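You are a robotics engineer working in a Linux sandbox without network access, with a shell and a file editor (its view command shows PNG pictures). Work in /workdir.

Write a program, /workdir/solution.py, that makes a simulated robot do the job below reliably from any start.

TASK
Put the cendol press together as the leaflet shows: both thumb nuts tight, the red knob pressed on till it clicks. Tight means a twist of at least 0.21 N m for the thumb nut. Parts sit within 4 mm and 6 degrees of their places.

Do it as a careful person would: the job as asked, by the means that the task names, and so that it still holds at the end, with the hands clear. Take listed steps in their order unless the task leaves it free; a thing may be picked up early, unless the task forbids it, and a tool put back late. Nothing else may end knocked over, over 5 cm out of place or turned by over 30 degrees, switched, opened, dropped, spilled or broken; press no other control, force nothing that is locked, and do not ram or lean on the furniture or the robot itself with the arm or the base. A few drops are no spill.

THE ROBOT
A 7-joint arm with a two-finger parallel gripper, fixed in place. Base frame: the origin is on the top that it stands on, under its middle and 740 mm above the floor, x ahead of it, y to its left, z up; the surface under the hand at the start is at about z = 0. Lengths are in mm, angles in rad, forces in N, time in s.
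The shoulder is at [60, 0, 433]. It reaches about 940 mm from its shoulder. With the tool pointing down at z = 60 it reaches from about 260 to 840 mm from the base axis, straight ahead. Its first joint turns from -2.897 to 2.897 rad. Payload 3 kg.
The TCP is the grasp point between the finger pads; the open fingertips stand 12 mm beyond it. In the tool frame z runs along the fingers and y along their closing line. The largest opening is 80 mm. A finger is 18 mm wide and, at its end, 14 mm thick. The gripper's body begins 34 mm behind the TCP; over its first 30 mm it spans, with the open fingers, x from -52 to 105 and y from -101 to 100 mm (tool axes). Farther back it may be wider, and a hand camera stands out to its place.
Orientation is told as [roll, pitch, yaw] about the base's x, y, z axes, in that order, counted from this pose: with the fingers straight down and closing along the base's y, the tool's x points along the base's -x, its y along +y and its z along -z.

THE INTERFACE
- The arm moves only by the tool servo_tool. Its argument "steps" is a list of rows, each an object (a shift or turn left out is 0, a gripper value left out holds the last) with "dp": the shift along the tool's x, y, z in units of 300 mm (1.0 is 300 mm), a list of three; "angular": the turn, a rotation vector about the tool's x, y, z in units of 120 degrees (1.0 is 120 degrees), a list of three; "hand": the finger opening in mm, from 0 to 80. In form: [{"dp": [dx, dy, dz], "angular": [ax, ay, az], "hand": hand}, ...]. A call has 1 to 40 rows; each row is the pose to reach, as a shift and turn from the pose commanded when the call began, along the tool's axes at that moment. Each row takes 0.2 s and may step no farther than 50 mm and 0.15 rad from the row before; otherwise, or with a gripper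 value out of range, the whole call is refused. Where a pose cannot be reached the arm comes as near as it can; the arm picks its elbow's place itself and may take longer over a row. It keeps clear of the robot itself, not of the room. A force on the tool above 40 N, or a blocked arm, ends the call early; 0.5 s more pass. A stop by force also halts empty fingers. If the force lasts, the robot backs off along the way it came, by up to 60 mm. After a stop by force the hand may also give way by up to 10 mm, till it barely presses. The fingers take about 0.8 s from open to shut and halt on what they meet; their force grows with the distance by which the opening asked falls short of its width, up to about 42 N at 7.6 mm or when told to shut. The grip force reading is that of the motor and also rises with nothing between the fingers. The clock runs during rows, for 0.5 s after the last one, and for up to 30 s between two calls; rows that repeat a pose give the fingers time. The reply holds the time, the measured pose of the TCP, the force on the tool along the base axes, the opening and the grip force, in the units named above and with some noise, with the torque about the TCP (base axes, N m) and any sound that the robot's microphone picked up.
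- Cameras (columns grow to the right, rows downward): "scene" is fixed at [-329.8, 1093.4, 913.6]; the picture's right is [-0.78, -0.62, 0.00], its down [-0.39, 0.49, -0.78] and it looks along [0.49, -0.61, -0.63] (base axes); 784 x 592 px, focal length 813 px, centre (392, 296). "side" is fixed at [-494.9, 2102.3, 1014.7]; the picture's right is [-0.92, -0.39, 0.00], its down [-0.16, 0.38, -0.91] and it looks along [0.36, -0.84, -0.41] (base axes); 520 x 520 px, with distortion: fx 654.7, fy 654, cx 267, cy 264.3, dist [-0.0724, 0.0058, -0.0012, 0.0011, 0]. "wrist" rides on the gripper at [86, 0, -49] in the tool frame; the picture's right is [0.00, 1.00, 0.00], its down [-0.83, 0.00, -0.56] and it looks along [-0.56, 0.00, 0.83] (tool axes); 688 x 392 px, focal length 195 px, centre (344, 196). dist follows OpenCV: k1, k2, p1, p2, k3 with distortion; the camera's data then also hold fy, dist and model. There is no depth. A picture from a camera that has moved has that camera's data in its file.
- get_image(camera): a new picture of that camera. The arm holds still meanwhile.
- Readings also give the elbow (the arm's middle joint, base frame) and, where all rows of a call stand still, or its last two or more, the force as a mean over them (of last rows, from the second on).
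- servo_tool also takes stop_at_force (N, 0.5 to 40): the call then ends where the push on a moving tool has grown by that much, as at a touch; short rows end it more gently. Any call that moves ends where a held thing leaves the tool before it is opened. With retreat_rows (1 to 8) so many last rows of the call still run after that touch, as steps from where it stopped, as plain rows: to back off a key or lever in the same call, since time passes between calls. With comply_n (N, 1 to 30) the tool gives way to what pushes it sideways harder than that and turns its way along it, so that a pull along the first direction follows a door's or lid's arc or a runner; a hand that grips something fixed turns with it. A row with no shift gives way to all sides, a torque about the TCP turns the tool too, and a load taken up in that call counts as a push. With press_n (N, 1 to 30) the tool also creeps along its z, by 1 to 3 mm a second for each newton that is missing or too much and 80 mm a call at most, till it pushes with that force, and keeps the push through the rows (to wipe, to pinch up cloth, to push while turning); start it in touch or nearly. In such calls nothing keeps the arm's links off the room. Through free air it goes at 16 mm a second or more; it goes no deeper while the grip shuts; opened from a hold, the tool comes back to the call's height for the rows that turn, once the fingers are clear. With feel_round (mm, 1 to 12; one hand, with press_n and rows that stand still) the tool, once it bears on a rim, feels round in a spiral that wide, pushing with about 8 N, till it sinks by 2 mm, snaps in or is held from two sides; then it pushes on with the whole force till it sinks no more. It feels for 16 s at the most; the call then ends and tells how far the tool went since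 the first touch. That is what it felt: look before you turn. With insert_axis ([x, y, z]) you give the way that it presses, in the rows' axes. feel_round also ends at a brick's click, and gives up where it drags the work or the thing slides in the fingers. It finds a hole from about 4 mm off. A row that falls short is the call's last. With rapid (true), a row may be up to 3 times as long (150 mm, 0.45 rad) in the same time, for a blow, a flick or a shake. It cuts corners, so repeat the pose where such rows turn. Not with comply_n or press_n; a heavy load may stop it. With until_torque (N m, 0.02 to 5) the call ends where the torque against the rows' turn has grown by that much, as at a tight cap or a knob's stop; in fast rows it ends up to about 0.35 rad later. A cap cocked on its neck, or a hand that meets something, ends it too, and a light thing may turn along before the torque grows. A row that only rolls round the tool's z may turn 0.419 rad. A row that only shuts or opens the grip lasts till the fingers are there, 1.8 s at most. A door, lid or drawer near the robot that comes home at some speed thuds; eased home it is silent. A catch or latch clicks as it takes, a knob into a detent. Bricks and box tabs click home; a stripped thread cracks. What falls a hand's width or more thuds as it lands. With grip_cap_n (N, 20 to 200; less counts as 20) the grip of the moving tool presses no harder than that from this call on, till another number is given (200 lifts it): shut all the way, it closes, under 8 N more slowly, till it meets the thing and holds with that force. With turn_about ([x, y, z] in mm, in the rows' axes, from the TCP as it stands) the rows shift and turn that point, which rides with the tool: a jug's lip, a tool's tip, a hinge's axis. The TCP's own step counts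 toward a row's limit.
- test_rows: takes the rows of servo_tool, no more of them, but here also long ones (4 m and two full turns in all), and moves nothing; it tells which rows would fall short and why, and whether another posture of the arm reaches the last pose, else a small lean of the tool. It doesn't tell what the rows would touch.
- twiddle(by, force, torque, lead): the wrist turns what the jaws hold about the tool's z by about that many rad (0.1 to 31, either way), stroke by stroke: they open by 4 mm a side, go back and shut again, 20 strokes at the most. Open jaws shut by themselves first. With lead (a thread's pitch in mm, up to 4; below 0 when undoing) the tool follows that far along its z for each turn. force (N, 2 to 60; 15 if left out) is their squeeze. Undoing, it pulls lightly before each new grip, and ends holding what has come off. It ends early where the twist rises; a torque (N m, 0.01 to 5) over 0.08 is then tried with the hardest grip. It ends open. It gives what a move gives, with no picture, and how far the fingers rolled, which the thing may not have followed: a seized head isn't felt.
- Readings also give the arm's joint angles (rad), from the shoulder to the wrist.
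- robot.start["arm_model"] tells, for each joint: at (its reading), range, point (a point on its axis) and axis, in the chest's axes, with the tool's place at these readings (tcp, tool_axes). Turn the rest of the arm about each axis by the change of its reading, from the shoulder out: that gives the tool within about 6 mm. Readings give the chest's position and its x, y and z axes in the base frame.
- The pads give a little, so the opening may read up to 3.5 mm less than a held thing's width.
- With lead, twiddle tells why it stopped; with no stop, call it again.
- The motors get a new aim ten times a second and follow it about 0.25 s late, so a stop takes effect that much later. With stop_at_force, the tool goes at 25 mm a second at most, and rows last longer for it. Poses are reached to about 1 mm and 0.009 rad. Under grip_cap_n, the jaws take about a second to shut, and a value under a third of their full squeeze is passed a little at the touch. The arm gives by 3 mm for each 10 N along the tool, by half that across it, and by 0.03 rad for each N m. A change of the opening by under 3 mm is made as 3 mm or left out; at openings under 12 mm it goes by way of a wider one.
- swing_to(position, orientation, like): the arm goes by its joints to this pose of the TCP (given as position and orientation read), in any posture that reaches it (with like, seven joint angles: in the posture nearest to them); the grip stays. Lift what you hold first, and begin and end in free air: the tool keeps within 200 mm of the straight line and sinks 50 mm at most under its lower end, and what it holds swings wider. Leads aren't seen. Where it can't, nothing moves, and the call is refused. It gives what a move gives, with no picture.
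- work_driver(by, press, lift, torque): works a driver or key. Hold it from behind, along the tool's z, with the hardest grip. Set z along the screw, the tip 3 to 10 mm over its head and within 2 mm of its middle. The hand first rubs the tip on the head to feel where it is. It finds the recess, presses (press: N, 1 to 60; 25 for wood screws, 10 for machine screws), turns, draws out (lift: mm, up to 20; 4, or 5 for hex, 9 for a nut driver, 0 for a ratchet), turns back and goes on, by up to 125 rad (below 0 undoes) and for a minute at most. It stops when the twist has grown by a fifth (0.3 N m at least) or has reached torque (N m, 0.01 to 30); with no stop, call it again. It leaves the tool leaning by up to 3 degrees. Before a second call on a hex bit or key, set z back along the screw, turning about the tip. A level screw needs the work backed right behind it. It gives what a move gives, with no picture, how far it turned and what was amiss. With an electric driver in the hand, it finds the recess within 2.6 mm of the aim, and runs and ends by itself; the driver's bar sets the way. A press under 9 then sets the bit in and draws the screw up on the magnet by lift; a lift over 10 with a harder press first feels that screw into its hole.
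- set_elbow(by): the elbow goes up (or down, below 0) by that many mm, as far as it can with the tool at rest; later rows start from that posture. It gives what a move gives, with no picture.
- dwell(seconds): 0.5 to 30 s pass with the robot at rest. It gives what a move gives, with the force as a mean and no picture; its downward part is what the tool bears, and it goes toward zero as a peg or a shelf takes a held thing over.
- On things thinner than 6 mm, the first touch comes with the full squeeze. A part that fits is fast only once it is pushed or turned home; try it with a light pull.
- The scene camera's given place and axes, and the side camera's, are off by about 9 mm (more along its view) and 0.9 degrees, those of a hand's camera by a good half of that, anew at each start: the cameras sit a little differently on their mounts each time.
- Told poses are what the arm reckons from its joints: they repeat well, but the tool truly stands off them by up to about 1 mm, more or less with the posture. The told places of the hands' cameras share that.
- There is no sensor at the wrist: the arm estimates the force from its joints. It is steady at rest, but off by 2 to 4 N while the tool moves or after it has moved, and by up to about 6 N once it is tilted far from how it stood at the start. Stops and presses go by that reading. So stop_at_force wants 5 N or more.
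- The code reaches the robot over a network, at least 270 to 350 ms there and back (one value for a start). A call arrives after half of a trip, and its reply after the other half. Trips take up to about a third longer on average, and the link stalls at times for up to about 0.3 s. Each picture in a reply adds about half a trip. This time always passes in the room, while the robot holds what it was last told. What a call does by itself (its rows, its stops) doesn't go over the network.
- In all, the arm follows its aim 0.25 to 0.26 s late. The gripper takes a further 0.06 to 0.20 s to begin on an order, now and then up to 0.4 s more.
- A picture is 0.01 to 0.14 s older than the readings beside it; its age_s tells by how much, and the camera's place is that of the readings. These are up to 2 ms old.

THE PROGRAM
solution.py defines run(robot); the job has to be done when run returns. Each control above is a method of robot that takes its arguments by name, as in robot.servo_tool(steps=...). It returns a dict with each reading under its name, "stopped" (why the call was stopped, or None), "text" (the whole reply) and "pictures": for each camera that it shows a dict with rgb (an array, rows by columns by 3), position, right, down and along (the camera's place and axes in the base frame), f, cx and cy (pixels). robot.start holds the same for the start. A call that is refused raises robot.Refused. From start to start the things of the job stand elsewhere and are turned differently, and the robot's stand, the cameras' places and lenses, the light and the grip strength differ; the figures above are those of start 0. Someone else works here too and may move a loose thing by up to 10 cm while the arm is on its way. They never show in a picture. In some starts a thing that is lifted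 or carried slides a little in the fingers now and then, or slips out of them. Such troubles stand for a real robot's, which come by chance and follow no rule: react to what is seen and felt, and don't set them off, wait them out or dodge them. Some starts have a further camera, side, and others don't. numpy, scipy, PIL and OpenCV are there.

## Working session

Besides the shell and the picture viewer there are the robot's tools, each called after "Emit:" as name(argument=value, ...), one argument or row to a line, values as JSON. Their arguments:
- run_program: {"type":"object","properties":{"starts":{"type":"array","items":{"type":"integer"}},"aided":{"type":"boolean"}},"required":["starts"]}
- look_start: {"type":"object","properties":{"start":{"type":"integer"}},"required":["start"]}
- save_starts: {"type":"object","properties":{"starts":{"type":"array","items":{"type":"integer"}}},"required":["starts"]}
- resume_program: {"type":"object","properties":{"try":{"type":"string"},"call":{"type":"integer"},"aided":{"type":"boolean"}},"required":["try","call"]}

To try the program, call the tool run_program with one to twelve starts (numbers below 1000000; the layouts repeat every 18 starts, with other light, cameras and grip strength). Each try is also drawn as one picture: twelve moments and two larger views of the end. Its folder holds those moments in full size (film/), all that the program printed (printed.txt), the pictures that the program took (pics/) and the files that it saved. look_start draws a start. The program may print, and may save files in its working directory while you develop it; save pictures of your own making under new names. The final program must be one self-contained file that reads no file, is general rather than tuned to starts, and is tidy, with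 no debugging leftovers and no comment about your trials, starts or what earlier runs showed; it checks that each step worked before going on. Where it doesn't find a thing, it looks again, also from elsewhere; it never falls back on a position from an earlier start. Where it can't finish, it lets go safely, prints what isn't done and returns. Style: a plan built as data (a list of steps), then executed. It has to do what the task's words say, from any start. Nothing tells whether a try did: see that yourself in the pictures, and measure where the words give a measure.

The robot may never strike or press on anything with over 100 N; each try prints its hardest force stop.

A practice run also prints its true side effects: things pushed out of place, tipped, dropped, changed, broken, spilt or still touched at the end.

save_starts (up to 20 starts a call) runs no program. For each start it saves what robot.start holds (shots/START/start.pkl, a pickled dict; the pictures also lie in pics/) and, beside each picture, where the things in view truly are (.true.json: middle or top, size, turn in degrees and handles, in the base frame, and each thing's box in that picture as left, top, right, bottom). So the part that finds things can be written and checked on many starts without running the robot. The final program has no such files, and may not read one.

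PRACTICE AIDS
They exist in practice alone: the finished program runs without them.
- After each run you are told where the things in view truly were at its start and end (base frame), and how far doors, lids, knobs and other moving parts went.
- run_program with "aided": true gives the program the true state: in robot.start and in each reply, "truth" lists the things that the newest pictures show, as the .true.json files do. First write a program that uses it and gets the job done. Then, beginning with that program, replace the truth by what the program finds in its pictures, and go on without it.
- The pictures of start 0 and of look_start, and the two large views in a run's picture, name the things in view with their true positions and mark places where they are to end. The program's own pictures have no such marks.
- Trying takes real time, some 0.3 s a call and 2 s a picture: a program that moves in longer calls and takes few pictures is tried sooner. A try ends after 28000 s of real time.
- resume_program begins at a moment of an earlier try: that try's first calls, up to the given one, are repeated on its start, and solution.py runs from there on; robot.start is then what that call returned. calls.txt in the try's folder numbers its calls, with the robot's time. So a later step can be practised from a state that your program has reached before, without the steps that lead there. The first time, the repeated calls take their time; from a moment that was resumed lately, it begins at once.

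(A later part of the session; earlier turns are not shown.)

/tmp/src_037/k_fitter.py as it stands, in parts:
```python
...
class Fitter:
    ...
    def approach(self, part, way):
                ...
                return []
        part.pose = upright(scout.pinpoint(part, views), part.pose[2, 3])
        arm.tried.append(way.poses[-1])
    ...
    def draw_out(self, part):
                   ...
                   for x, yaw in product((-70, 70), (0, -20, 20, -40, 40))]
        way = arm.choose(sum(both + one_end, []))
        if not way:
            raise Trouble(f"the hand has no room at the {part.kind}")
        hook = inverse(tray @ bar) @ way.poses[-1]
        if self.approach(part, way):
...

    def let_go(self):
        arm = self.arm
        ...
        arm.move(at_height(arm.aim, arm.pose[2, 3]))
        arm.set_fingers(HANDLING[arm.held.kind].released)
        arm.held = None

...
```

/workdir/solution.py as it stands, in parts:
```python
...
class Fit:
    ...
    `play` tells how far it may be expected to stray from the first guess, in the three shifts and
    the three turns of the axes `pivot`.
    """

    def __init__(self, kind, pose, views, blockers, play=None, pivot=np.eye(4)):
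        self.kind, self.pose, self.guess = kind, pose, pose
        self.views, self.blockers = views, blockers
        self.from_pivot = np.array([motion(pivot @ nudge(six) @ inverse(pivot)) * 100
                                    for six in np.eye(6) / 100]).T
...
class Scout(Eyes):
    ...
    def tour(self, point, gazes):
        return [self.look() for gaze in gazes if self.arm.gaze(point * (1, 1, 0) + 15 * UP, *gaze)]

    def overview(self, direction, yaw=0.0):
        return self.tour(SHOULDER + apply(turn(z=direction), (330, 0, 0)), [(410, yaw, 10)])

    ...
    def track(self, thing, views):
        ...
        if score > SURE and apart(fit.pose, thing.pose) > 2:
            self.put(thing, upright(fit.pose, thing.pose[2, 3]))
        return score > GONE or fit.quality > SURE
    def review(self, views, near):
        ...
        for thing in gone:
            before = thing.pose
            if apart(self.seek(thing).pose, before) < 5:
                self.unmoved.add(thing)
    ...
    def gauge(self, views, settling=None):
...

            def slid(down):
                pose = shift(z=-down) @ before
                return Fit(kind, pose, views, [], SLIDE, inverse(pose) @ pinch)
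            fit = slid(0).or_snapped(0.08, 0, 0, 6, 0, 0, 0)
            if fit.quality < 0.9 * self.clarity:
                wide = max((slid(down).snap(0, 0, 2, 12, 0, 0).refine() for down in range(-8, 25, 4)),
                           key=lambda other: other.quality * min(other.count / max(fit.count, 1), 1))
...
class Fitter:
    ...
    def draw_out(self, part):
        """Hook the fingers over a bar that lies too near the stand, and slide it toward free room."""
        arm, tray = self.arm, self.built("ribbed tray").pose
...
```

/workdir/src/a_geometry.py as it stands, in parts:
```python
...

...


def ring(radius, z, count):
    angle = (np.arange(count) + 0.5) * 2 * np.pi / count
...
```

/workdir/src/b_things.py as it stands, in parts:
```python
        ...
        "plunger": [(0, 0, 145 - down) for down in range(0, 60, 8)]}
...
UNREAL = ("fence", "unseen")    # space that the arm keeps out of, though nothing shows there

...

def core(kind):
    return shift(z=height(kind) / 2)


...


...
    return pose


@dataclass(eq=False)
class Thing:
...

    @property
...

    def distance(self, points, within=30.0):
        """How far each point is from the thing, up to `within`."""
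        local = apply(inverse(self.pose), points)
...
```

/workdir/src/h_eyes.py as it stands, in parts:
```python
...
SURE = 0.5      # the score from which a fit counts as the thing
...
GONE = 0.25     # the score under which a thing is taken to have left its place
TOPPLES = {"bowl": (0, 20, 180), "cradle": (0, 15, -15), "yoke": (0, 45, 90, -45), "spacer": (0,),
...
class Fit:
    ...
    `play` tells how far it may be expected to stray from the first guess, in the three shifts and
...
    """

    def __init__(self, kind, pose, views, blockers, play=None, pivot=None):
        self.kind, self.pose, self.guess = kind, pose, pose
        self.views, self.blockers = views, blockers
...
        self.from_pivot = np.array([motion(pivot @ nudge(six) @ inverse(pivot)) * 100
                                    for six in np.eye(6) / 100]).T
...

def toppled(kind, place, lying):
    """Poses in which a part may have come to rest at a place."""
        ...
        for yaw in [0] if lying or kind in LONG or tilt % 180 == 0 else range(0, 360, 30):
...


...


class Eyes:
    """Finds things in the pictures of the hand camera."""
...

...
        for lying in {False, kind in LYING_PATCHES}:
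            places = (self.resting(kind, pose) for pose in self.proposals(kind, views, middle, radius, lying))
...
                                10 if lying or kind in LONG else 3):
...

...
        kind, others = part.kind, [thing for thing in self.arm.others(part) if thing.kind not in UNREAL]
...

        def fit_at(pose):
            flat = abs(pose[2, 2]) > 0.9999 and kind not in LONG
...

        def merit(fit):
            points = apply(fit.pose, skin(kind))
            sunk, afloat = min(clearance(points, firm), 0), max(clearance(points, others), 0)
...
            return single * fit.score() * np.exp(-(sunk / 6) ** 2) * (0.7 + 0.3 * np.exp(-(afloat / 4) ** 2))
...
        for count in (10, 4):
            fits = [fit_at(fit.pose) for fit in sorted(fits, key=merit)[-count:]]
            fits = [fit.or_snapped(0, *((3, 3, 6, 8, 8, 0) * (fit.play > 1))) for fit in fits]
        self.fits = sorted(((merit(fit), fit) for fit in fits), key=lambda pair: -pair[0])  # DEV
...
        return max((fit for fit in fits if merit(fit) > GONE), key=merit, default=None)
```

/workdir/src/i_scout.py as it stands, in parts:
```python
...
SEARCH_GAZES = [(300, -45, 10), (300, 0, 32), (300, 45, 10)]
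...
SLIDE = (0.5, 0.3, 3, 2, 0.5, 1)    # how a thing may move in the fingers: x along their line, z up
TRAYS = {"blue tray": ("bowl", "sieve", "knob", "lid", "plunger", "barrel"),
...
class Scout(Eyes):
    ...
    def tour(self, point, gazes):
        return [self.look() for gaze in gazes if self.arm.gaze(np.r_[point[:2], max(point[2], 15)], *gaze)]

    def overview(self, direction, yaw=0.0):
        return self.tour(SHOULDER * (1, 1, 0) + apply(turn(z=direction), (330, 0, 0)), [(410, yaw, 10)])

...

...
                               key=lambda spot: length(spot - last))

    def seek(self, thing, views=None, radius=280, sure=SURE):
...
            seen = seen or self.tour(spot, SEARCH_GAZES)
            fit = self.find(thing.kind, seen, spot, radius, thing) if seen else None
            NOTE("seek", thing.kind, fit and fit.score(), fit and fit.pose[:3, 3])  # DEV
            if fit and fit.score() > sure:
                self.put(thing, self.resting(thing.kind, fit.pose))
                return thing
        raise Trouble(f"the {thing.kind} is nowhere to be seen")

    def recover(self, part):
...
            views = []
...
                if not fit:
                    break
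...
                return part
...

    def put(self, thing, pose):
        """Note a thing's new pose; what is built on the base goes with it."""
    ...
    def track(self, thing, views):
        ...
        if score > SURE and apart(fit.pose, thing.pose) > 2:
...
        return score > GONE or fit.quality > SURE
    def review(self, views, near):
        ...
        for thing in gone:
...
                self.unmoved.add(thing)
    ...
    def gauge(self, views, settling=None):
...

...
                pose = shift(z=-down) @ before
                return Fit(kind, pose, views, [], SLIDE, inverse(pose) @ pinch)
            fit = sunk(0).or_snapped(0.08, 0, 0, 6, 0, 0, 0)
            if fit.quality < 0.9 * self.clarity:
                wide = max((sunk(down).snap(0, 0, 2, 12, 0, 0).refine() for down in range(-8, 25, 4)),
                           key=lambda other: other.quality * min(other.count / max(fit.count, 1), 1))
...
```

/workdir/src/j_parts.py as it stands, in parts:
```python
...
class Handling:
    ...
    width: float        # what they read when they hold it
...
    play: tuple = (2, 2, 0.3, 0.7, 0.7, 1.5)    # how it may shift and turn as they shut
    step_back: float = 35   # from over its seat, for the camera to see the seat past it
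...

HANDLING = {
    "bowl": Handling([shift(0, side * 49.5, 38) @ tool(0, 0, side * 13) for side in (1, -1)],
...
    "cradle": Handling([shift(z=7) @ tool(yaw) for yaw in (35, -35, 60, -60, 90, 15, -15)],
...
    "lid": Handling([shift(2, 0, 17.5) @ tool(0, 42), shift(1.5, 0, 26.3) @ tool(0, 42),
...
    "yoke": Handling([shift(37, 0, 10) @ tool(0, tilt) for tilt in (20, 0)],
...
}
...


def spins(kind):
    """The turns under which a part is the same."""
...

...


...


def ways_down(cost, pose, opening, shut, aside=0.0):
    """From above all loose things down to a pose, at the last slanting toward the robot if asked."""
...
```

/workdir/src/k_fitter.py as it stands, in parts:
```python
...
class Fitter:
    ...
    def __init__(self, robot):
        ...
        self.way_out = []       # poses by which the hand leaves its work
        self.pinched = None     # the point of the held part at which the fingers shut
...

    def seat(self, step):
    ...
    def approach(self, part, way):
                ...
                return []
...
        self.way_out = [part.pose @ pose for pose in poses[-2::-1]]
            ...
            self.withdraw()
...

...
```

```bash
cd /workdir && python3 - <<'EOF'
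import sys; sys.path.insert(0,'dev')
from sub import *
sub('a','''def ring(''','''def slid(pose, seen):
    """The pose, shifted and turned on its support to where it is seen."""
    return (shift(*seen[:2, 3]) @ turn(z=heading(seen @ inverse(pose))) @ shift(*-pose[:2, 3]) @ pose)


def ring(''')
sub('a','''    return (shift(*seen[:2, 3]) @ turn(z=heading(seen @ inverse(pose))) @ shift(*-pose[:2, 3]) @ pose)''','''    return shift(*seen[:2, 3]) @ turn(z=heading(seen @ inverse(pose))) @ shift(*-pose[:2, 3]) @ pose''')
# things
block('h','def core(kind)','def toppled','')
sub('b','''@dataclass(eq=False)''','''def core(kind):
    return shift(z=height(kind) / 2)


def laid(kind, rotation):
    """The pose of a part so turned, with its middle over the origin and its lowest point at height 0."""
    pose = rotation @ inverse(core(kind))
    return shift(z=-apply(pose, skin(kind))[:, 2].min()) @ pose


def top_toward(kind, pose, direction):
    """The pose, told from the other end if both ends are alike and that one faces the direction."""
    if kind in REVERSIBLE and pose[:3, 2] @ direction < 0:
        return pose @ shift(z=height(kind)) @ turn(x=180)
    return pose


@dataclass(eq=False)''')
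sub('b','''UNREAL = (''','''REVERSIBLE = ("spacer", "barrel", "cradle", "yoke")
UNREAL = (''')
sub('b','''    def distance(self, points, within=30.0):
        """How far each point is from the thing''','''    @property
    def middle(self):
        return (self.pose @ core(self.kind))[:3, 3]

    def distance(self, points, within=30.0):
        """How far each point is from the thing''')
sub('h','''            pose = turn(z=yaw) @ turn(x=tilt) @ inverse(core(kind))
            yield place @ shift(z=-lowest(kind, pose)) @ pose
''','''            yield place @ laid(kind, turn(z=yaw) @ turn(x=tilt))
''')
sub('h','''the three turns of the axes `pivot`.''','''the three turns of the axes `pivot`, which stand upright if none are given.''')
sub('h','''play=None, pivot=np.eye(4)):
        self.kind, self.pose, self.guess = kind, pose, pose
        self.views, self.blockers = views, blockers
''','''play=None, pivot=None):
        self.kind, self.pose, self.guess = kind, pose, pose
        self.views, self.blockers = views, blockers
        pivot = inverse(pose) @ upright(pose, pose[2, 3]) if pivot is None else pivot
''')
block('h','    def find_fallen(',None,'''    def fallen_poses(self, part, views, middle, radius):
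        """Poses, any way up, at which the pictures have a patch of a part's colour."""
        kind = part.kind
        taken = [thing for thing in self.arm.others(part) if thing.kind == kind or not is_loose_part(thing)]
        for lying in {False, kind in LYING_PATCHES}:
            places = (self.resting(kind, pose) for pose in self.proposals(kind, views, middle, radius, lying))
            for place in islice((pose for pose in places if clearance(apply(pose, [12 * UP]), taken) > 0),
                                10 if lying or kind in LONG else 3):
                yield from toppled(kind, place, lying)

    def likeliest(self, part, poses, views):
        """Of the fits that begin at the poses, the one that shows best and neither sinks nor floats."""
        kind, others = part.kind, [thing for thing in self.arm.others(part) if thing.kind not in UNREAL]
        firm = [thing for thing in others if not is_loose_part(thing)]

        def fit_at(pose):
            flat = abs(pose[2, 2]) > 0.9999 and kind not in LONG
            play = (10, 10, 0.3, 0.05, 0.05) if flat else (10, 10, 12, 20, 20)
            return Fit(kind, pose, views, others, (*play, 10 if kind in LONG else 0.01), core(kind))

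        def merit(fit):
            points = apply(fit.pose, skin(kind))
            sunk, afloat = min(clearance(points, firm), 0), max(clearance(points, others), 0)
            single = all(thing.distance(points).mean() > 5 for thing in others if thing.kind == kind)
            return single * fit.score() * np.exp(-(sunk / 6) ** 2) * (0.7 + 0.3 * np.exp(-(afloat / 4) ** 2))
        fits = [fit.snap(*fit.play[:3], 0, 0, 0).refine((4, 3, 2)) for fit in map(fit_at, poses)]
        for count in (10, 4):
            fits = [fit_at(fit.pose) for fit in sorted(fits, key=merit)[-count:]]
            fits = [fit.or_snapped(0, *((3, 3, 6, 8, 8, 0) * (fit.play > 1))) for fit in fits]
        self.fits = sorted(((merit(fit), fit) for fit in fits), key=lambda pair: -pair[0])  # DEV
        NOTE("likeliest", kind, [(round(m, 2), round(lean(f.pose)), (f.pose @ core(kind))[:3, 3].round().tolist()) for m, f in self.fits[:1]])  # DEV
        return max((fit for fit in fits if merit(fit) > GONE), key=merit, default=None)


''')
sub('h','''class Eyes:''','''def is_loose_part(thing):
    return thing.kind in HANDLING and thing.seat is None


class Eyes:''')
# scout
sub('i','''SLIDE = (''','''CLOSE_GAZES = [(200, -50, 25), (190, 0, 21), (200, 50, 25)]
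SLIDE = (''')
sub('i','self.arm.gaze(point * (1, 1, 0) + 15 * UP, *gaze)','self.arm.gaze(np.r_[point[:2], max(point[2], 15)], *gaze)')
sub('i','self.tour(SHOULDER + apply(turn(z=direction), (330, 0, 0)), [(410, yaw, 10)])','self.tour(SHOULDER * (1, 1, 0) + apply(turn(z=direction), (330, 0, 0)), [(410, yaw, 10)])')
block('i','    def seek(','    def put(','''    def haunts(self, last):
        """Where to look for something: at its last place, then on the trays and the base."""
        return [last] + sorted((thing.pose[:3, 3] for thing in self.arm.things if thing.kind in FLOORS),
                               key=lambda spot: length(spot - last))

    def seek(self, thing, views=None, radius=280, sure=SURE):
        """Find a standing thing round its last place: in the views, else by looking there and elsewhere."""
        spots = self.haunts(thing.pose[:3, 3])
        for spot, seen in [(spots[0], views)] * bool(views) + [(spot, None) for spot in spots]:
            seen = seen or self.tour(spot, SEARCH_GAZES)
            fit = self.find(thing.kind, seen, spot, radius, thing) if seen else None
            NOTE("seek", thing.kind, fit and fit.score(), fit and fit.pose[:3, 3])  # DEV
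            if fit and fit.score() > sure:
                self.put(thing, self.resting(thing.kind, fit.pose))
                return thing
        raise Trouble(f"the {thing.kind} is nowhere to be seen")

    def recover(self, part):
        """Find a part that has left its place, and the way that it lies."""
        for spot in self.haunts(part.middle * (1, 1, 0)):
            views = []
            for gazes, radius in ((SEARCH_GAZES, 280), (CLOSE_GAZES, 25)):
                views += self.tour(spot, gazes) or self.tour(spot, SEARCH_GAZES)
                fit = views and self.likeliest(part, self.fallen_poses(part, views, spot, radius), views)
                if not fit:
                    break
                spot = Thing(part.kind, fit.pose).middle
            if fit and fit.score() > FAIR:
                part.pose = top_toward(part.kind, fit.pose, UP)
                level = shift(*spot) @ turn(z=heading(part.pose)) @ inverse(core(part.kind))
                if bounds(part.kind)[1][0] * np.radians(lean(part.pose)) < 3.5:
                    rest = self.resting(part.kind, level)
                    part.pose = rest if abs(rest - level)[2, 3] < 3.5 else level
                return part
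        raise Trouble(f"the {part.kind} is nowhere to be seen")

''')
sub('h','''GONE = 0.25 ''','''FAIR = 0.4      # the same where no better view is to be had
GONE = 0.25 ''')
sub('i','self.put(thing, upright(fit.pose, thing.pose[2, 3]))','self.put(thing, slid(thing.pose, fit.pose))')
sub('i','''            before = thing.pose
            if apart(self.seek(thing).pose, before) < 5:''','''            before, search = thing.pose, self.recover if is_loose_part(thing) else self.seek
            if apart(search(thing).pose, before) < 5:''')
sub('i','def slid(down):','def sunk(down):'); sub('i','fit = slid(0).or','fit = sunk(0).or'); sub('i','max((slid(down)','max((sunk(down)')
# parts
block('j','HANDLING = {','def spins','''HANDLING = {
    "bowl": Handling([shift(0, side * 49.5, 38) @ tool(0, 0, side * 13) for side in (1, -1)],
                     24, 4.5, play=(2, 2, 2, 3, 3, 2)),
    "cradle": Handling([shift(z=7) @ tool(yaw) for yaw in (35, -35, 60, -60, 90, 15, -15)],
                       4, 16.5, shallower=(0, 3, 6.5)),
    "spacer": Handling(grips(71, 15, 0, 30, -15), 40, 18.3, (12, 37, 62)),
    "sieve": Handling(grips(21.5, 0, 20, -20), 76, 58, (14,)),
    "barrel": Handling(grips(53, 0, 20, -20), 70, 48, (12, 30, 48)),
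    "plunger": Handling(grips(128, 20, 0, -20), 34, 8.1, (60, 90, 120)),
    "lid": Handling([shift(2, 0, 17.5) @ tool(0, 42), shift(1.5, 0, 26.3) @ tool(0, 42),
                     shift(-2, 0, 17.5) @ tool(0, -42)], 70, 51.5, (11,)),
    "yoke": Handling([shift(37, 0, 10) @ tool(0, tilt) for tilt in (20, 0)],
                     50, 27.6, (6,), step_back=-25, shallower=(0, 3, 6)),
    "nut": Handling(grips(17, 0), 44, 28.8, (11,)),
    "knob": Handling(grips(24, 15, 0, 30), 60, 39.1, (19.5,)),
}
TIP_OVER = 6.0      # mm over the ground from which a part may be let tip onto its foot


''')
sub('j','''    play: tuple = (2, 2, 0.3''','''    belts: tuple = ()   # heights at which it can be pinched from any direction
    play: tuple = (2, 2, 0.3''')
sub('j','''def ways_down(''','''def stances(kind, hold):
    """Poses over the origin in which the hand can put a part down, with their costs: the most upright first."""
    grip = inverse(hold)
    axis = unit(np.cross(UP, grip[:3, 2]) + 1e-3 * grip[:3, 1])
    for angle in range(0, 125, 5):
        pose = laid(kind, turn(*(angle * axis)))
        rise = max(3 - apply(pose @ grip, hand_skin(HANDLING[kind].opening))[:, 2].min(), 0)
        tilt = lean(pose @ grip @ DOWN)
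        if rise < TIP_OVER and tilt < 70:
            yield angle / 8 + (angle > 0) + rise / 4 + (tilt / 50) ** 2, shift(z=rise) @ pose


def pinches(kind):
    """Every grip by which a part can be lifted, with the cost of putting it down so and its width."""
    handling = HANDLING[kind]
    found = [(grip, handling.width) for grip in handling.grips + sum(
        (grips(z, *range(0, 360, 10)) for z in handling.belts), [])]
    if kind == "yoke":
        found += [(core(kind) @ turn(x=side) @ grip, height(kind))
                  for side in (-90, 90) for grip in grips(12, 0, 30, -30)]
    for (grip, width), back in product(found, (0, 3.5, 7)):
        grip = grip @ shift(z=-back)
        costs = [cost for cost, _ in stances(kind, top_toward(kind, inverse(grip), -UP))]
        if costs and Thing(kind, inverse(grip)).distance(hand_skin(handling.opening)).min() > 1:
            yield min(costs) + back / 7, grip, width


def ways_down(''')
# fitter
sub('k','''        part.pose = upright(scout.pinpoint(part, views), part.pose[2, 3])''','''        part.pose = slid(part.pose, scout.pinpoint(part, views))''')
sub('k','''        self.pinched = None     # the point of the held part at which the fingers shut
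''','''        self.pinched = None     # the point of the held part at which the fingers shut
        self.girth = None       # the part's width there
''')
block('k','    def grip(self','    def check_hold','''    def shut_on(self, part, way, views):
        arm = self.arm
        seen = self.scout.pinpoint(part, views)
        arm.settle(slid(part.pose, seen) @ inverse(part.pose) @ arm.aim, [(0, 0, 0)], 1)
        arm.set_fingers(HANDLING[part.kind].gripping)
        arm.held, arm.hold = part, top_toward(part.kind, inverse(arm.pose) @ seen, -UP)
        self.girth = way.shut
        self.check_hold([self.scout.look()], HANDLING[part.kind].play)

    def rearrange(self, part):
        """Take a part by any grip and stand it in the open, as upright as may be; false if none has room."""
        handling = HANDLING[part.kind]
        poses = [(cost, part.pose @ spin @ grip, width)
                 for cost, grip, width in pinches(part.kind) for spin in spins(part.kind)]
        for opening in (handling.opening, handling.narrow):
            way = self.arm.choose(sum((ways_down(cost, pose, opening, width) for cost, pose, width in poses
                                       if lean(pose @ DOWN) < 65 and abs(pose[2, 1]) < 0.45), []), part)
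            if way:
                if views := self.approach(part, way):
                    self.shut_on(part, way, views)
                    self.withdraw()
                    self.set_aside()
                    self.scout.recover(part)
                return True
        return False

    def make_room(self, part):
        """Get a part to where the hand can grip it, or else its neighbour out of the way."""
        if part.kind == "yoke" and self.draw_out(part):
            return
        nearest = sorted(filter(is_loose_part, self.arm.things), key=lambda other: length(other.middle - part.middle))
        if not any(map(self.rearrange, nearest[:3])):
            raise Trouble(f"the hand has no room at the {part.kind}")

    def grip(self, part, step):
        for _ in range(8):
            way = lean(part.pose) < 1 and self.way_to_grip(part, step)
            if not way:
                self.make_room(part)
            elif views := self.approach(part, way):
                return self.shut_on(part, way, views)
        raise Trouble(f"the hand did not get to the {part.kind}")

    def holding(self):
        return bool(self.arm.held) and abs(self.arm.width - self.girth) < 3.5

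''')
sub('k','''        """Hook the fingers over a bar that lies too near the stand, and slide it toward free room."""''','''        """Hook the fingers over a bar that lies on the ribs too near the stand, and slide it toward
        free room; false if that cannot be done."""''')
sub('k','''        way = arm.choose(sum(both + one_end, []))
        if not way:
            raise Trouble(f"the hand has no room at the {part.kind}")
        if self.approach(part, way):''','''        way = lean(bar) < 1 and bar[2, 3] > 15 and bar[1, 3] < -25 and arm.choose(sum(both + one_end, []))
        if way and self.approach(part, way):''')
sub('k','''            self.withdraw()
            self.scout.seek(part)

''','''            self.withdraw()
            part.pose = tray @ end
            self.scout.recover(part)
        return bool(way)

''')
block('k','    def set_aside(self)','    def get_clear','''    def open_spots(self, part):
        """Free places between the trays and the leaflet, each with a cost for its nearness to other things."""
        arm, desk = self.arm, self.built("leaflet").pose
        (x0, y0), (x1, y1) = sorted(tuple((inverse(desk) @ self.built(tray).pose)[:2, 3]) for tray in TRAYS)
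        if part.kind in LONG:
            yield from ((0, self.built("ribbed tray").pose @ shift(0, y, 19)) for y in (-8, -22))
        for x, y in product(np.arange(x0 - 70, x1 + 75, 35), np.arange(max(y0, y1) - 70, -20, 35)):
            spot = self.scout.resting(part.kind, desk @ shift(x, y))
            room = min(thing.distance(apply(spot @ shift(z=30), skin(part.kind))).min() for thing in arm.others())
            if room > 15 and apart(spot, self.scout.base.pose) > 130:
                yield 60 / room - 1 + apart(spot, part.pose) / 300, spot

    def set_aside(self):
        """Put the held part down on a free spot, as upright as the hand can."""
        arm, part, opening = self.arm, self.arm.held, HANDLING[self.arm.held.kind].opening
        part.pose = arm.pose @ arm.hold
        best = sorted(stances(part.kind, arm.hold), key=lambda stance: stance[0])[:5:2]
        for _ in range(3):
            poses = [(cost + more, spot @ spin @ stance) for (cost, spot), (more, stance), spin in product(
                self.open_spots(part), best, spins(part.kind)[::1 if part.kind in LONG else 3])]
            way = arm.choose(sum((ways_down(cost, pose @ inverse(arm.hold), opening, self.girth) for cost, pose in poses
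                                  if clearance(apply(shift(z=9) @ pose, skin(part.kind)), arm.others()) > 8), []))
            if not way:
                break
            arm.tried.append(way.poses[-1])
            arm.travel(way.joints)
            part.pose = way.poses[-1] @ arm.hold
            if self.scout.review([self.scout.look()], part):
                self.way_out = way.poses[-2::-1]
                arm.through(way.poses[1:] + [shift(z=-2) @ way.poses[-1]], 4, stop_at_force=TOUCH)
                self.let_go(opening)
                return self.withdraw()
        raise Trouble(f"there is no place to put the {part.kind} down")

''')
sub('k','''    def let_go(self):''','''    def let_go(self, opening=None):''')
sub('k','arm.set_fingers(HANDLING[arm.held.kind].released)\n        arm.held = None','arm.set_fingers(opening or HANDLING[arm.held.kind].released)\n        arm.held = None')
EOF
grep -n "def get_clear" -A 45 src/k_fitter.py | head -5
```

```text
412:    def get_clear(self):
413-        """Take the hand out of the work, and put down what it holds."""
414-        arm = self.arm
415-        if self.holding():
416-            try:
```

```bash
cd /workdir && wc -l src/*.py && ls dev runs && cat dev/mk.sh && cat src/a_geometry.py src/b_things.py
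```

```text
  159 src/a_geometry.py
  108 src/b_things.py
  157 src/c_kinematics.py
   79 src/d_arm.py
  200 src/e_pilot.py
  106 src/f_looks.py
  147 src/g_view.py
  251 src/h_eyes.py
  166 src/i_scout.py
   98 src/j_parts.py
  452 src/k_fitter.py
   38 src/l_plan.py
 1961 total
dev:
ba.py
base.py
cal.pkl
dims.py
dropexp.py
env.py
exp.sh
exp1.py
fall.py
fall.sh
findtest.py
fitted.pkl
gaugetest.py
kin0.py
l.sh
lg.sh
mk.sh
mont.py
n.sh
null_.py
off.py
ortho.py
plantest.py
res.py
selfgap.py
show.py
slides.py
spy.py
sub.py
sumf.py
swings.py
tail.py
tr.sh
two.sh
vis.py

runs:
002_start0
003_start7
004_start14
005_start7
006_start7
007_start16
008_start16
009_start16
010_start16
011_start16
012_start16
013_start16
014_start16
015_start16
016_start16
017_start16
018_start16
019_start16
021_start0
021_start1
021_start2
021_start7
022_start10
022_start11
022_start12
022_start13
022_start14
022_start15
022_start3
022_start4
022_start5
022_start6
022_start8
022_start9
023_start16
023_start17
024_start16
025_start16
026_start16
026_start3
026_start7
027_start3
028_start3
029_start3
030_start3
031_start3
032_start3
033_start3
034_start3
035_start3
036_start3
037_start0
037_start1
037_start2
037_start4
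037_start5
037_start6
038_start4
039_start4
040_start4
041_start0
041_start10
041_start11
041_start12
041_start13
041_start14
041_start15
041_start16
041_start17
041_start7
041_start8
041_start9
042_start0
042_start11
042_start7
042_start9
043_start11
044_start1
044_start11
044_start2
044_start3
044_start4
044_start5
044_start6
044_start9
045_start11
046_start0
046_start13
046_start2
046_start7
047_start0
048_start10
048_start13
048_start2
048_start7
#!/bin/bash
cd /workdir; cat src/[a-z]_*.py dev/spy.py dev/tail.py > solution.py; python3 -m py_compile solution.py && wc -l solution.py
"""Assemble the cendol press.

The hand camera is calibrated on the spot, the parts are found by fitting their edges to its
pictures, and every move is checked against a model of what stands on the table. The job itself
is the list PLAN at the end of the file. Lengths are in mm; poses are 4 x 4 matrices.
"""
import re
from copy import copy
from dataclasses import dataclass, replace
from functools import lru_cache
from itertools import accumulate, islice, product

import cv2
import numpy as np
from scipy.linalg import block_diag
from scipy.optimize import least_squares
from scipy.spatial.transform import Rotation

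# ------------------------------------------------------------------------------------ geometry

UP = np.array([0.0, 0.0, 1.0])


class Trouble(Exception):
    """A step did not go as it should."""


def shift(x=0.0, y=0.0, z=0.0):
    pose = np.eye(4)
    pose[:3, 3] = x, y, z
    return pose


def turn(x=0.0, y=0.0, z=0.0):
    """The pose that turns by a rotation vector in degrees."""
    pose = np.eye(4)
    pose[:3, :3] = cv2.Rodrigues(np.radians([x, y, z]))[0]
    return pose


def nudge(six):
    """A small motion from three shifts and three turns in degrees."""
    return shift(*six[:3]) @ turn(*six[3:])


def inverse(pose):
    back = np.eye(4)
    back[:3, :3] = pose[:3, :3].T
    back[:3, 3] = -pose[:3, :3].T @ pose[:3, 3]
    return back


def apply(pose, points):
    return np.asarray(points, float) @ pose[:3, :3].T + pose[:3, 3]


def rotation_vector(pose):
    return Rotation.from_matrix(pose[:3, :3]).as_rotvec()


def motion(pose):
    """The reverse of nudge."""
    return np.r_[pose[:3, 3], np.degrees(rotation_vector(pose))]


def heading(pose):
    return np.degrees(np.arctan2(pose[1, 0], pose[0, 0]))


def lean(pose):
    return np.degrees(np.arccos(np.clip(pose[2, 2], -1, 1)))


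def wrap(degrees, period=360.0):
    return (degrees + period / 2) % period - period / 2


def length(vectors):
    return np.linalg.norm(vectors, axis=-1)


def unit(vectors):
    return vectors / np.maximum(length(vectors), 1e-9)[..., None]


def apart(a, b):
    """The level distance between two poses."""
    return length(a[:2, 3] - b[:2, 3])


def between(start, end, pace, turning):
    """Even steps from one pose to another, of at most `pace` mm and `turning` degrees."""
    step = motion(inverse(start) @ end)
    count = int(max(length(step[:3]) / pace, length(step[3:]) / turning)) + 1
    return [start @ nudge(step * (i + 1) / count) for i in range(count)]


def path(poses, pace, turning):
    """Even steps from the first pose through all the others."""
    return [pose for start, end in zip(poses, poses[1:]) for pose in between(start, end, pace, turning)]


def at_height(pose, z):
    return shift(z=z - pose[2, 3]) @ pose


def upright(pose, z):
    return shift(*pose[:2, 3], z) @ turn(z=heading(pose))


def slid(pose, seen):
    """The pose, shifted and turned on its support to where it is seen."""
    return shift(*seen[:2, 3]) @ turn(z=heading(seen @ inverse(pose))) @ shift(*-pose[:2, 3]) @ pose


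def ring(radius, z, count):
    angle = (np.arange(count) + 0.5) * 2 * np.pi / count
    return np.c_[radius * np.cos(angle), radius * np.sin(angle), np.full(count, float(z))]


class Box:
    """A solid block, given by its spans in the axes of `pose`."""

    def __init__(self, x, y, z, pose=np.eye(4)):
        spans = np.array([x, y, z], float)
        self.half = abs(spans[:, 1] - spans[:, 0]) / 2
        self.pose = pose @ shift(*spans.mean(1))
        self.back = inverse(self.pose)

    def distance(self, points):
        beyond = abs(apply(self.back, points)) - self.half
        return length(np.maximum(beyond, 0)) + np.minimum(beyond.max(-1), 0)

    def skin(self, step):
        axes = [np.linspace(-h, h, int(np.ceil(2 * h / step)) + 1) for h in self.half]
        grid = np.stack(np.meshgrid(*axes), -1).reshape(-1, 3)
        return apply(self.pose, grid[(abs(grid) > self.half - 1e-6).any(1)])


class Tube:
    """An upright cylinder, with a bore if one is given."""

    def __init__(self, radius, z, bore=0.0, x=0.0, y=0.0):
        self.radius, self.bore, self.z = radius, bore, z
        self.axis = np.array([x, y, 0.0])

    def distance(self, points):
        out = np.hypot(points[..., 0] - self.axis[0], points[..., 1] - self.axis[1])
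        side = np.maximum(out - self.radius, self.bore - out if self.bore else -np.inf)
        end = np.maximum(self.z[0] - points[..., 2], points[..., 2] - self.z[1])
        return (np.hypot(np.maximum(side, 0), np.maximum(end, 0))
                + np.minimum(np.maximum(side, end), 0))

    def skin(self, step):
        count = max(6, int(2 * np.pi * self.radius / step))
        levels = np.linspace(*self.z, int(np.ceil((self.z[1] - self.z[0]) / step)) + 1)
        return np.vstack([ring(self.radius, z, count) for z in levels]) + self.axis


# ----------------------------------------------------------------------- the things on the table
# Each thing has its origin in the middle of its foot and its length along x.

POST = 76.0
POST_TOP = 178.0


def tray_solids(x, y):
    return [Box((-x, x), (-y, y), (-20, 4))] + [
        solid for s in (-1, 1) for solid in (Box((s * (x - 4), s * x), (-y, y), (0, 14)),
                                             Box((-x, x), (s * (y - 4), s * y), (0, 14)))]


SOLIDS = {
    "base": [Box((-100, 100), (-60, 60), (0, 18))] + [
        Tube(radius, (18, top), x=x) for x in (-POST, POST)
        for radius, top in ((10, 70), (4, POST_TOP))],
    "post": [Tube(4, (70, POST_TOP))],
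    "bowl": [Tube(34, (0, 4)), Tube(40, (4, 14), 31), Tube(47, (14, 27), 38),
             Tube(52, (27, 41), 46)],
    "cradle": [Box((-92, -20), (-29, 29), (0, 8)), Box((20, 92), (-29, 29), (0, 8)),
               Box((-20, 20), (-29, -20), (0, 8)), Box((-20, 20), (20, 29), (0, 8))],
    "spacer": [Tube(10, (0, 74))],
    "sieve": [Tube(21.5, (0, 7)), Tube(29, (7, 11)), Tube(29, (7, 21), 25)],
    "barrel": [Tube(24, (0, 60), 21)],
    "plunger": [Tube(20.5, (0, 14)), Tube(4, (14, 138)), Tube(2.5, (138, 148))],
    "lid": [Tube(20, (0, 6), 4.3), Tube(26.8, (6, 16), 4.3)],
    "yoke": [Box((-92, 92), (-14, 14), (0, 12))],
    "nut": [Tube(8, (0, 6)), Tube(14.5, (6, 16))],
    "knob": [Tube(10.5, (0, 13)), Tube(19.8, (13.5, 25.5)), Tube(14, (25, 31))],
    "ribbed tray": tray_solids(120, 130) + [
        solid for s in (-1, 1) for solid in (Box((s * 51, s * 59), (-115, 15), (0, 19)),
                                             Tube(4, (0, 17), x=s * 75, y=75))],
    "blue tray": tray_solids(130, 130),
    "leaflet": [Box((-212, 212), (0, 60), (-30, 299), shift(y=-97) @ turn(x=-27))],
    "fence": [Box((-1200, 1200), (0, 400), (0, 1200))],
    "unseen": [Box((-1000, 1000), (-1000, 1000), (0, 270))],
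    "stand": [Box((-260, 147), (-131, 217), (69, 101)), Tube(125, (0, 70)),
              Box((-100, 75), (-98, 98), (100, 240)), Tube(100, (100, 245), x=60),
              Tube(72, (245, 490), x=60)],
}
# The ends of thin rods, which could pass between the points of a skin.
TIPS = {"base": [(x, 0, POST_TOP - 2 - down) for x in (-POST, POST) for down in range(0, 60, 8)],
        "plunger": [(0, 0, 145 - down) for down in range(0, 60, 8)]}
REVERSIBLE = ("spacer", "barrel", "cradle", "yoke")
UNREAL = ("fence", "unseen")    # space that the arm keeps out of, though nothing shows there


@lru_cache(maxsize=None)
def skin(kind):
    step = 40 if kind in ("stand", "leaflet") + UNREAL else 7
    return np.vstack([solid.skin(step) for solid in SOLIDS[kind]])


@lru_cache(maxsize=None)
def bounds(kind):
    return skin(kind).min(0), skin(kind).max(0)


def height(kind):
    return bounds(kind)[1][2]


def core(kind):
    return shift(z=height(kind) / 2)


def laid(kind, rotation):
    """The pose of a part so turned, with its middle over the origin and its lowest point at height 0."""
    pose = rotation @ inverse(core(kind))
    return shift(z=-apply(pose, skin(kind))[:, 2].min()) @ pose


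def top_toward(kind, pose, direction):
    """The pose, told from the other end if both ends are alike and that one faces the direction."""
    if kind in REVERSIBLE and pose[:3, 2] @ direction < 0:
        return pose @ shift(z=height(kind)) @ turn(x=180)
    return pose


@dataclass(eq=False)
class Thing:
    kind: str
    pose: np.ndarray
    seat: np.ndarray = None     # its pose on the base, once it is built in

    @property
    def middle(self):
        return (self.pose @ core(self.kind))[:3, 3]

    def distance(self, points, within=30.0):
        """How far each point is from the thing, up to `within`."""
        local = apply(inverse(self.pose), points)
        low, high = bounds(self.kind)
        near = ((local > low - within - 2) & (local < high + within + 2)).all(-1)
        distance = np.full(near.shape, float(within))
        if near.any():
            distance[near] = np.minimum(within, np.min(
                [solid.distance(local[near]) for solid in SOLIDS[self.kind]], 0))
        return distance


def clearance(points, things, radii=0.0, within=30.0):
    """The least gap that points, or spheres round them, leave to the table and the things."""
    gaps = [thing.distance(points, within + np.max(radii)) for thing in things]
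    return (np.min(gaps + [points[:, 2]], 0) - radii).min()
```

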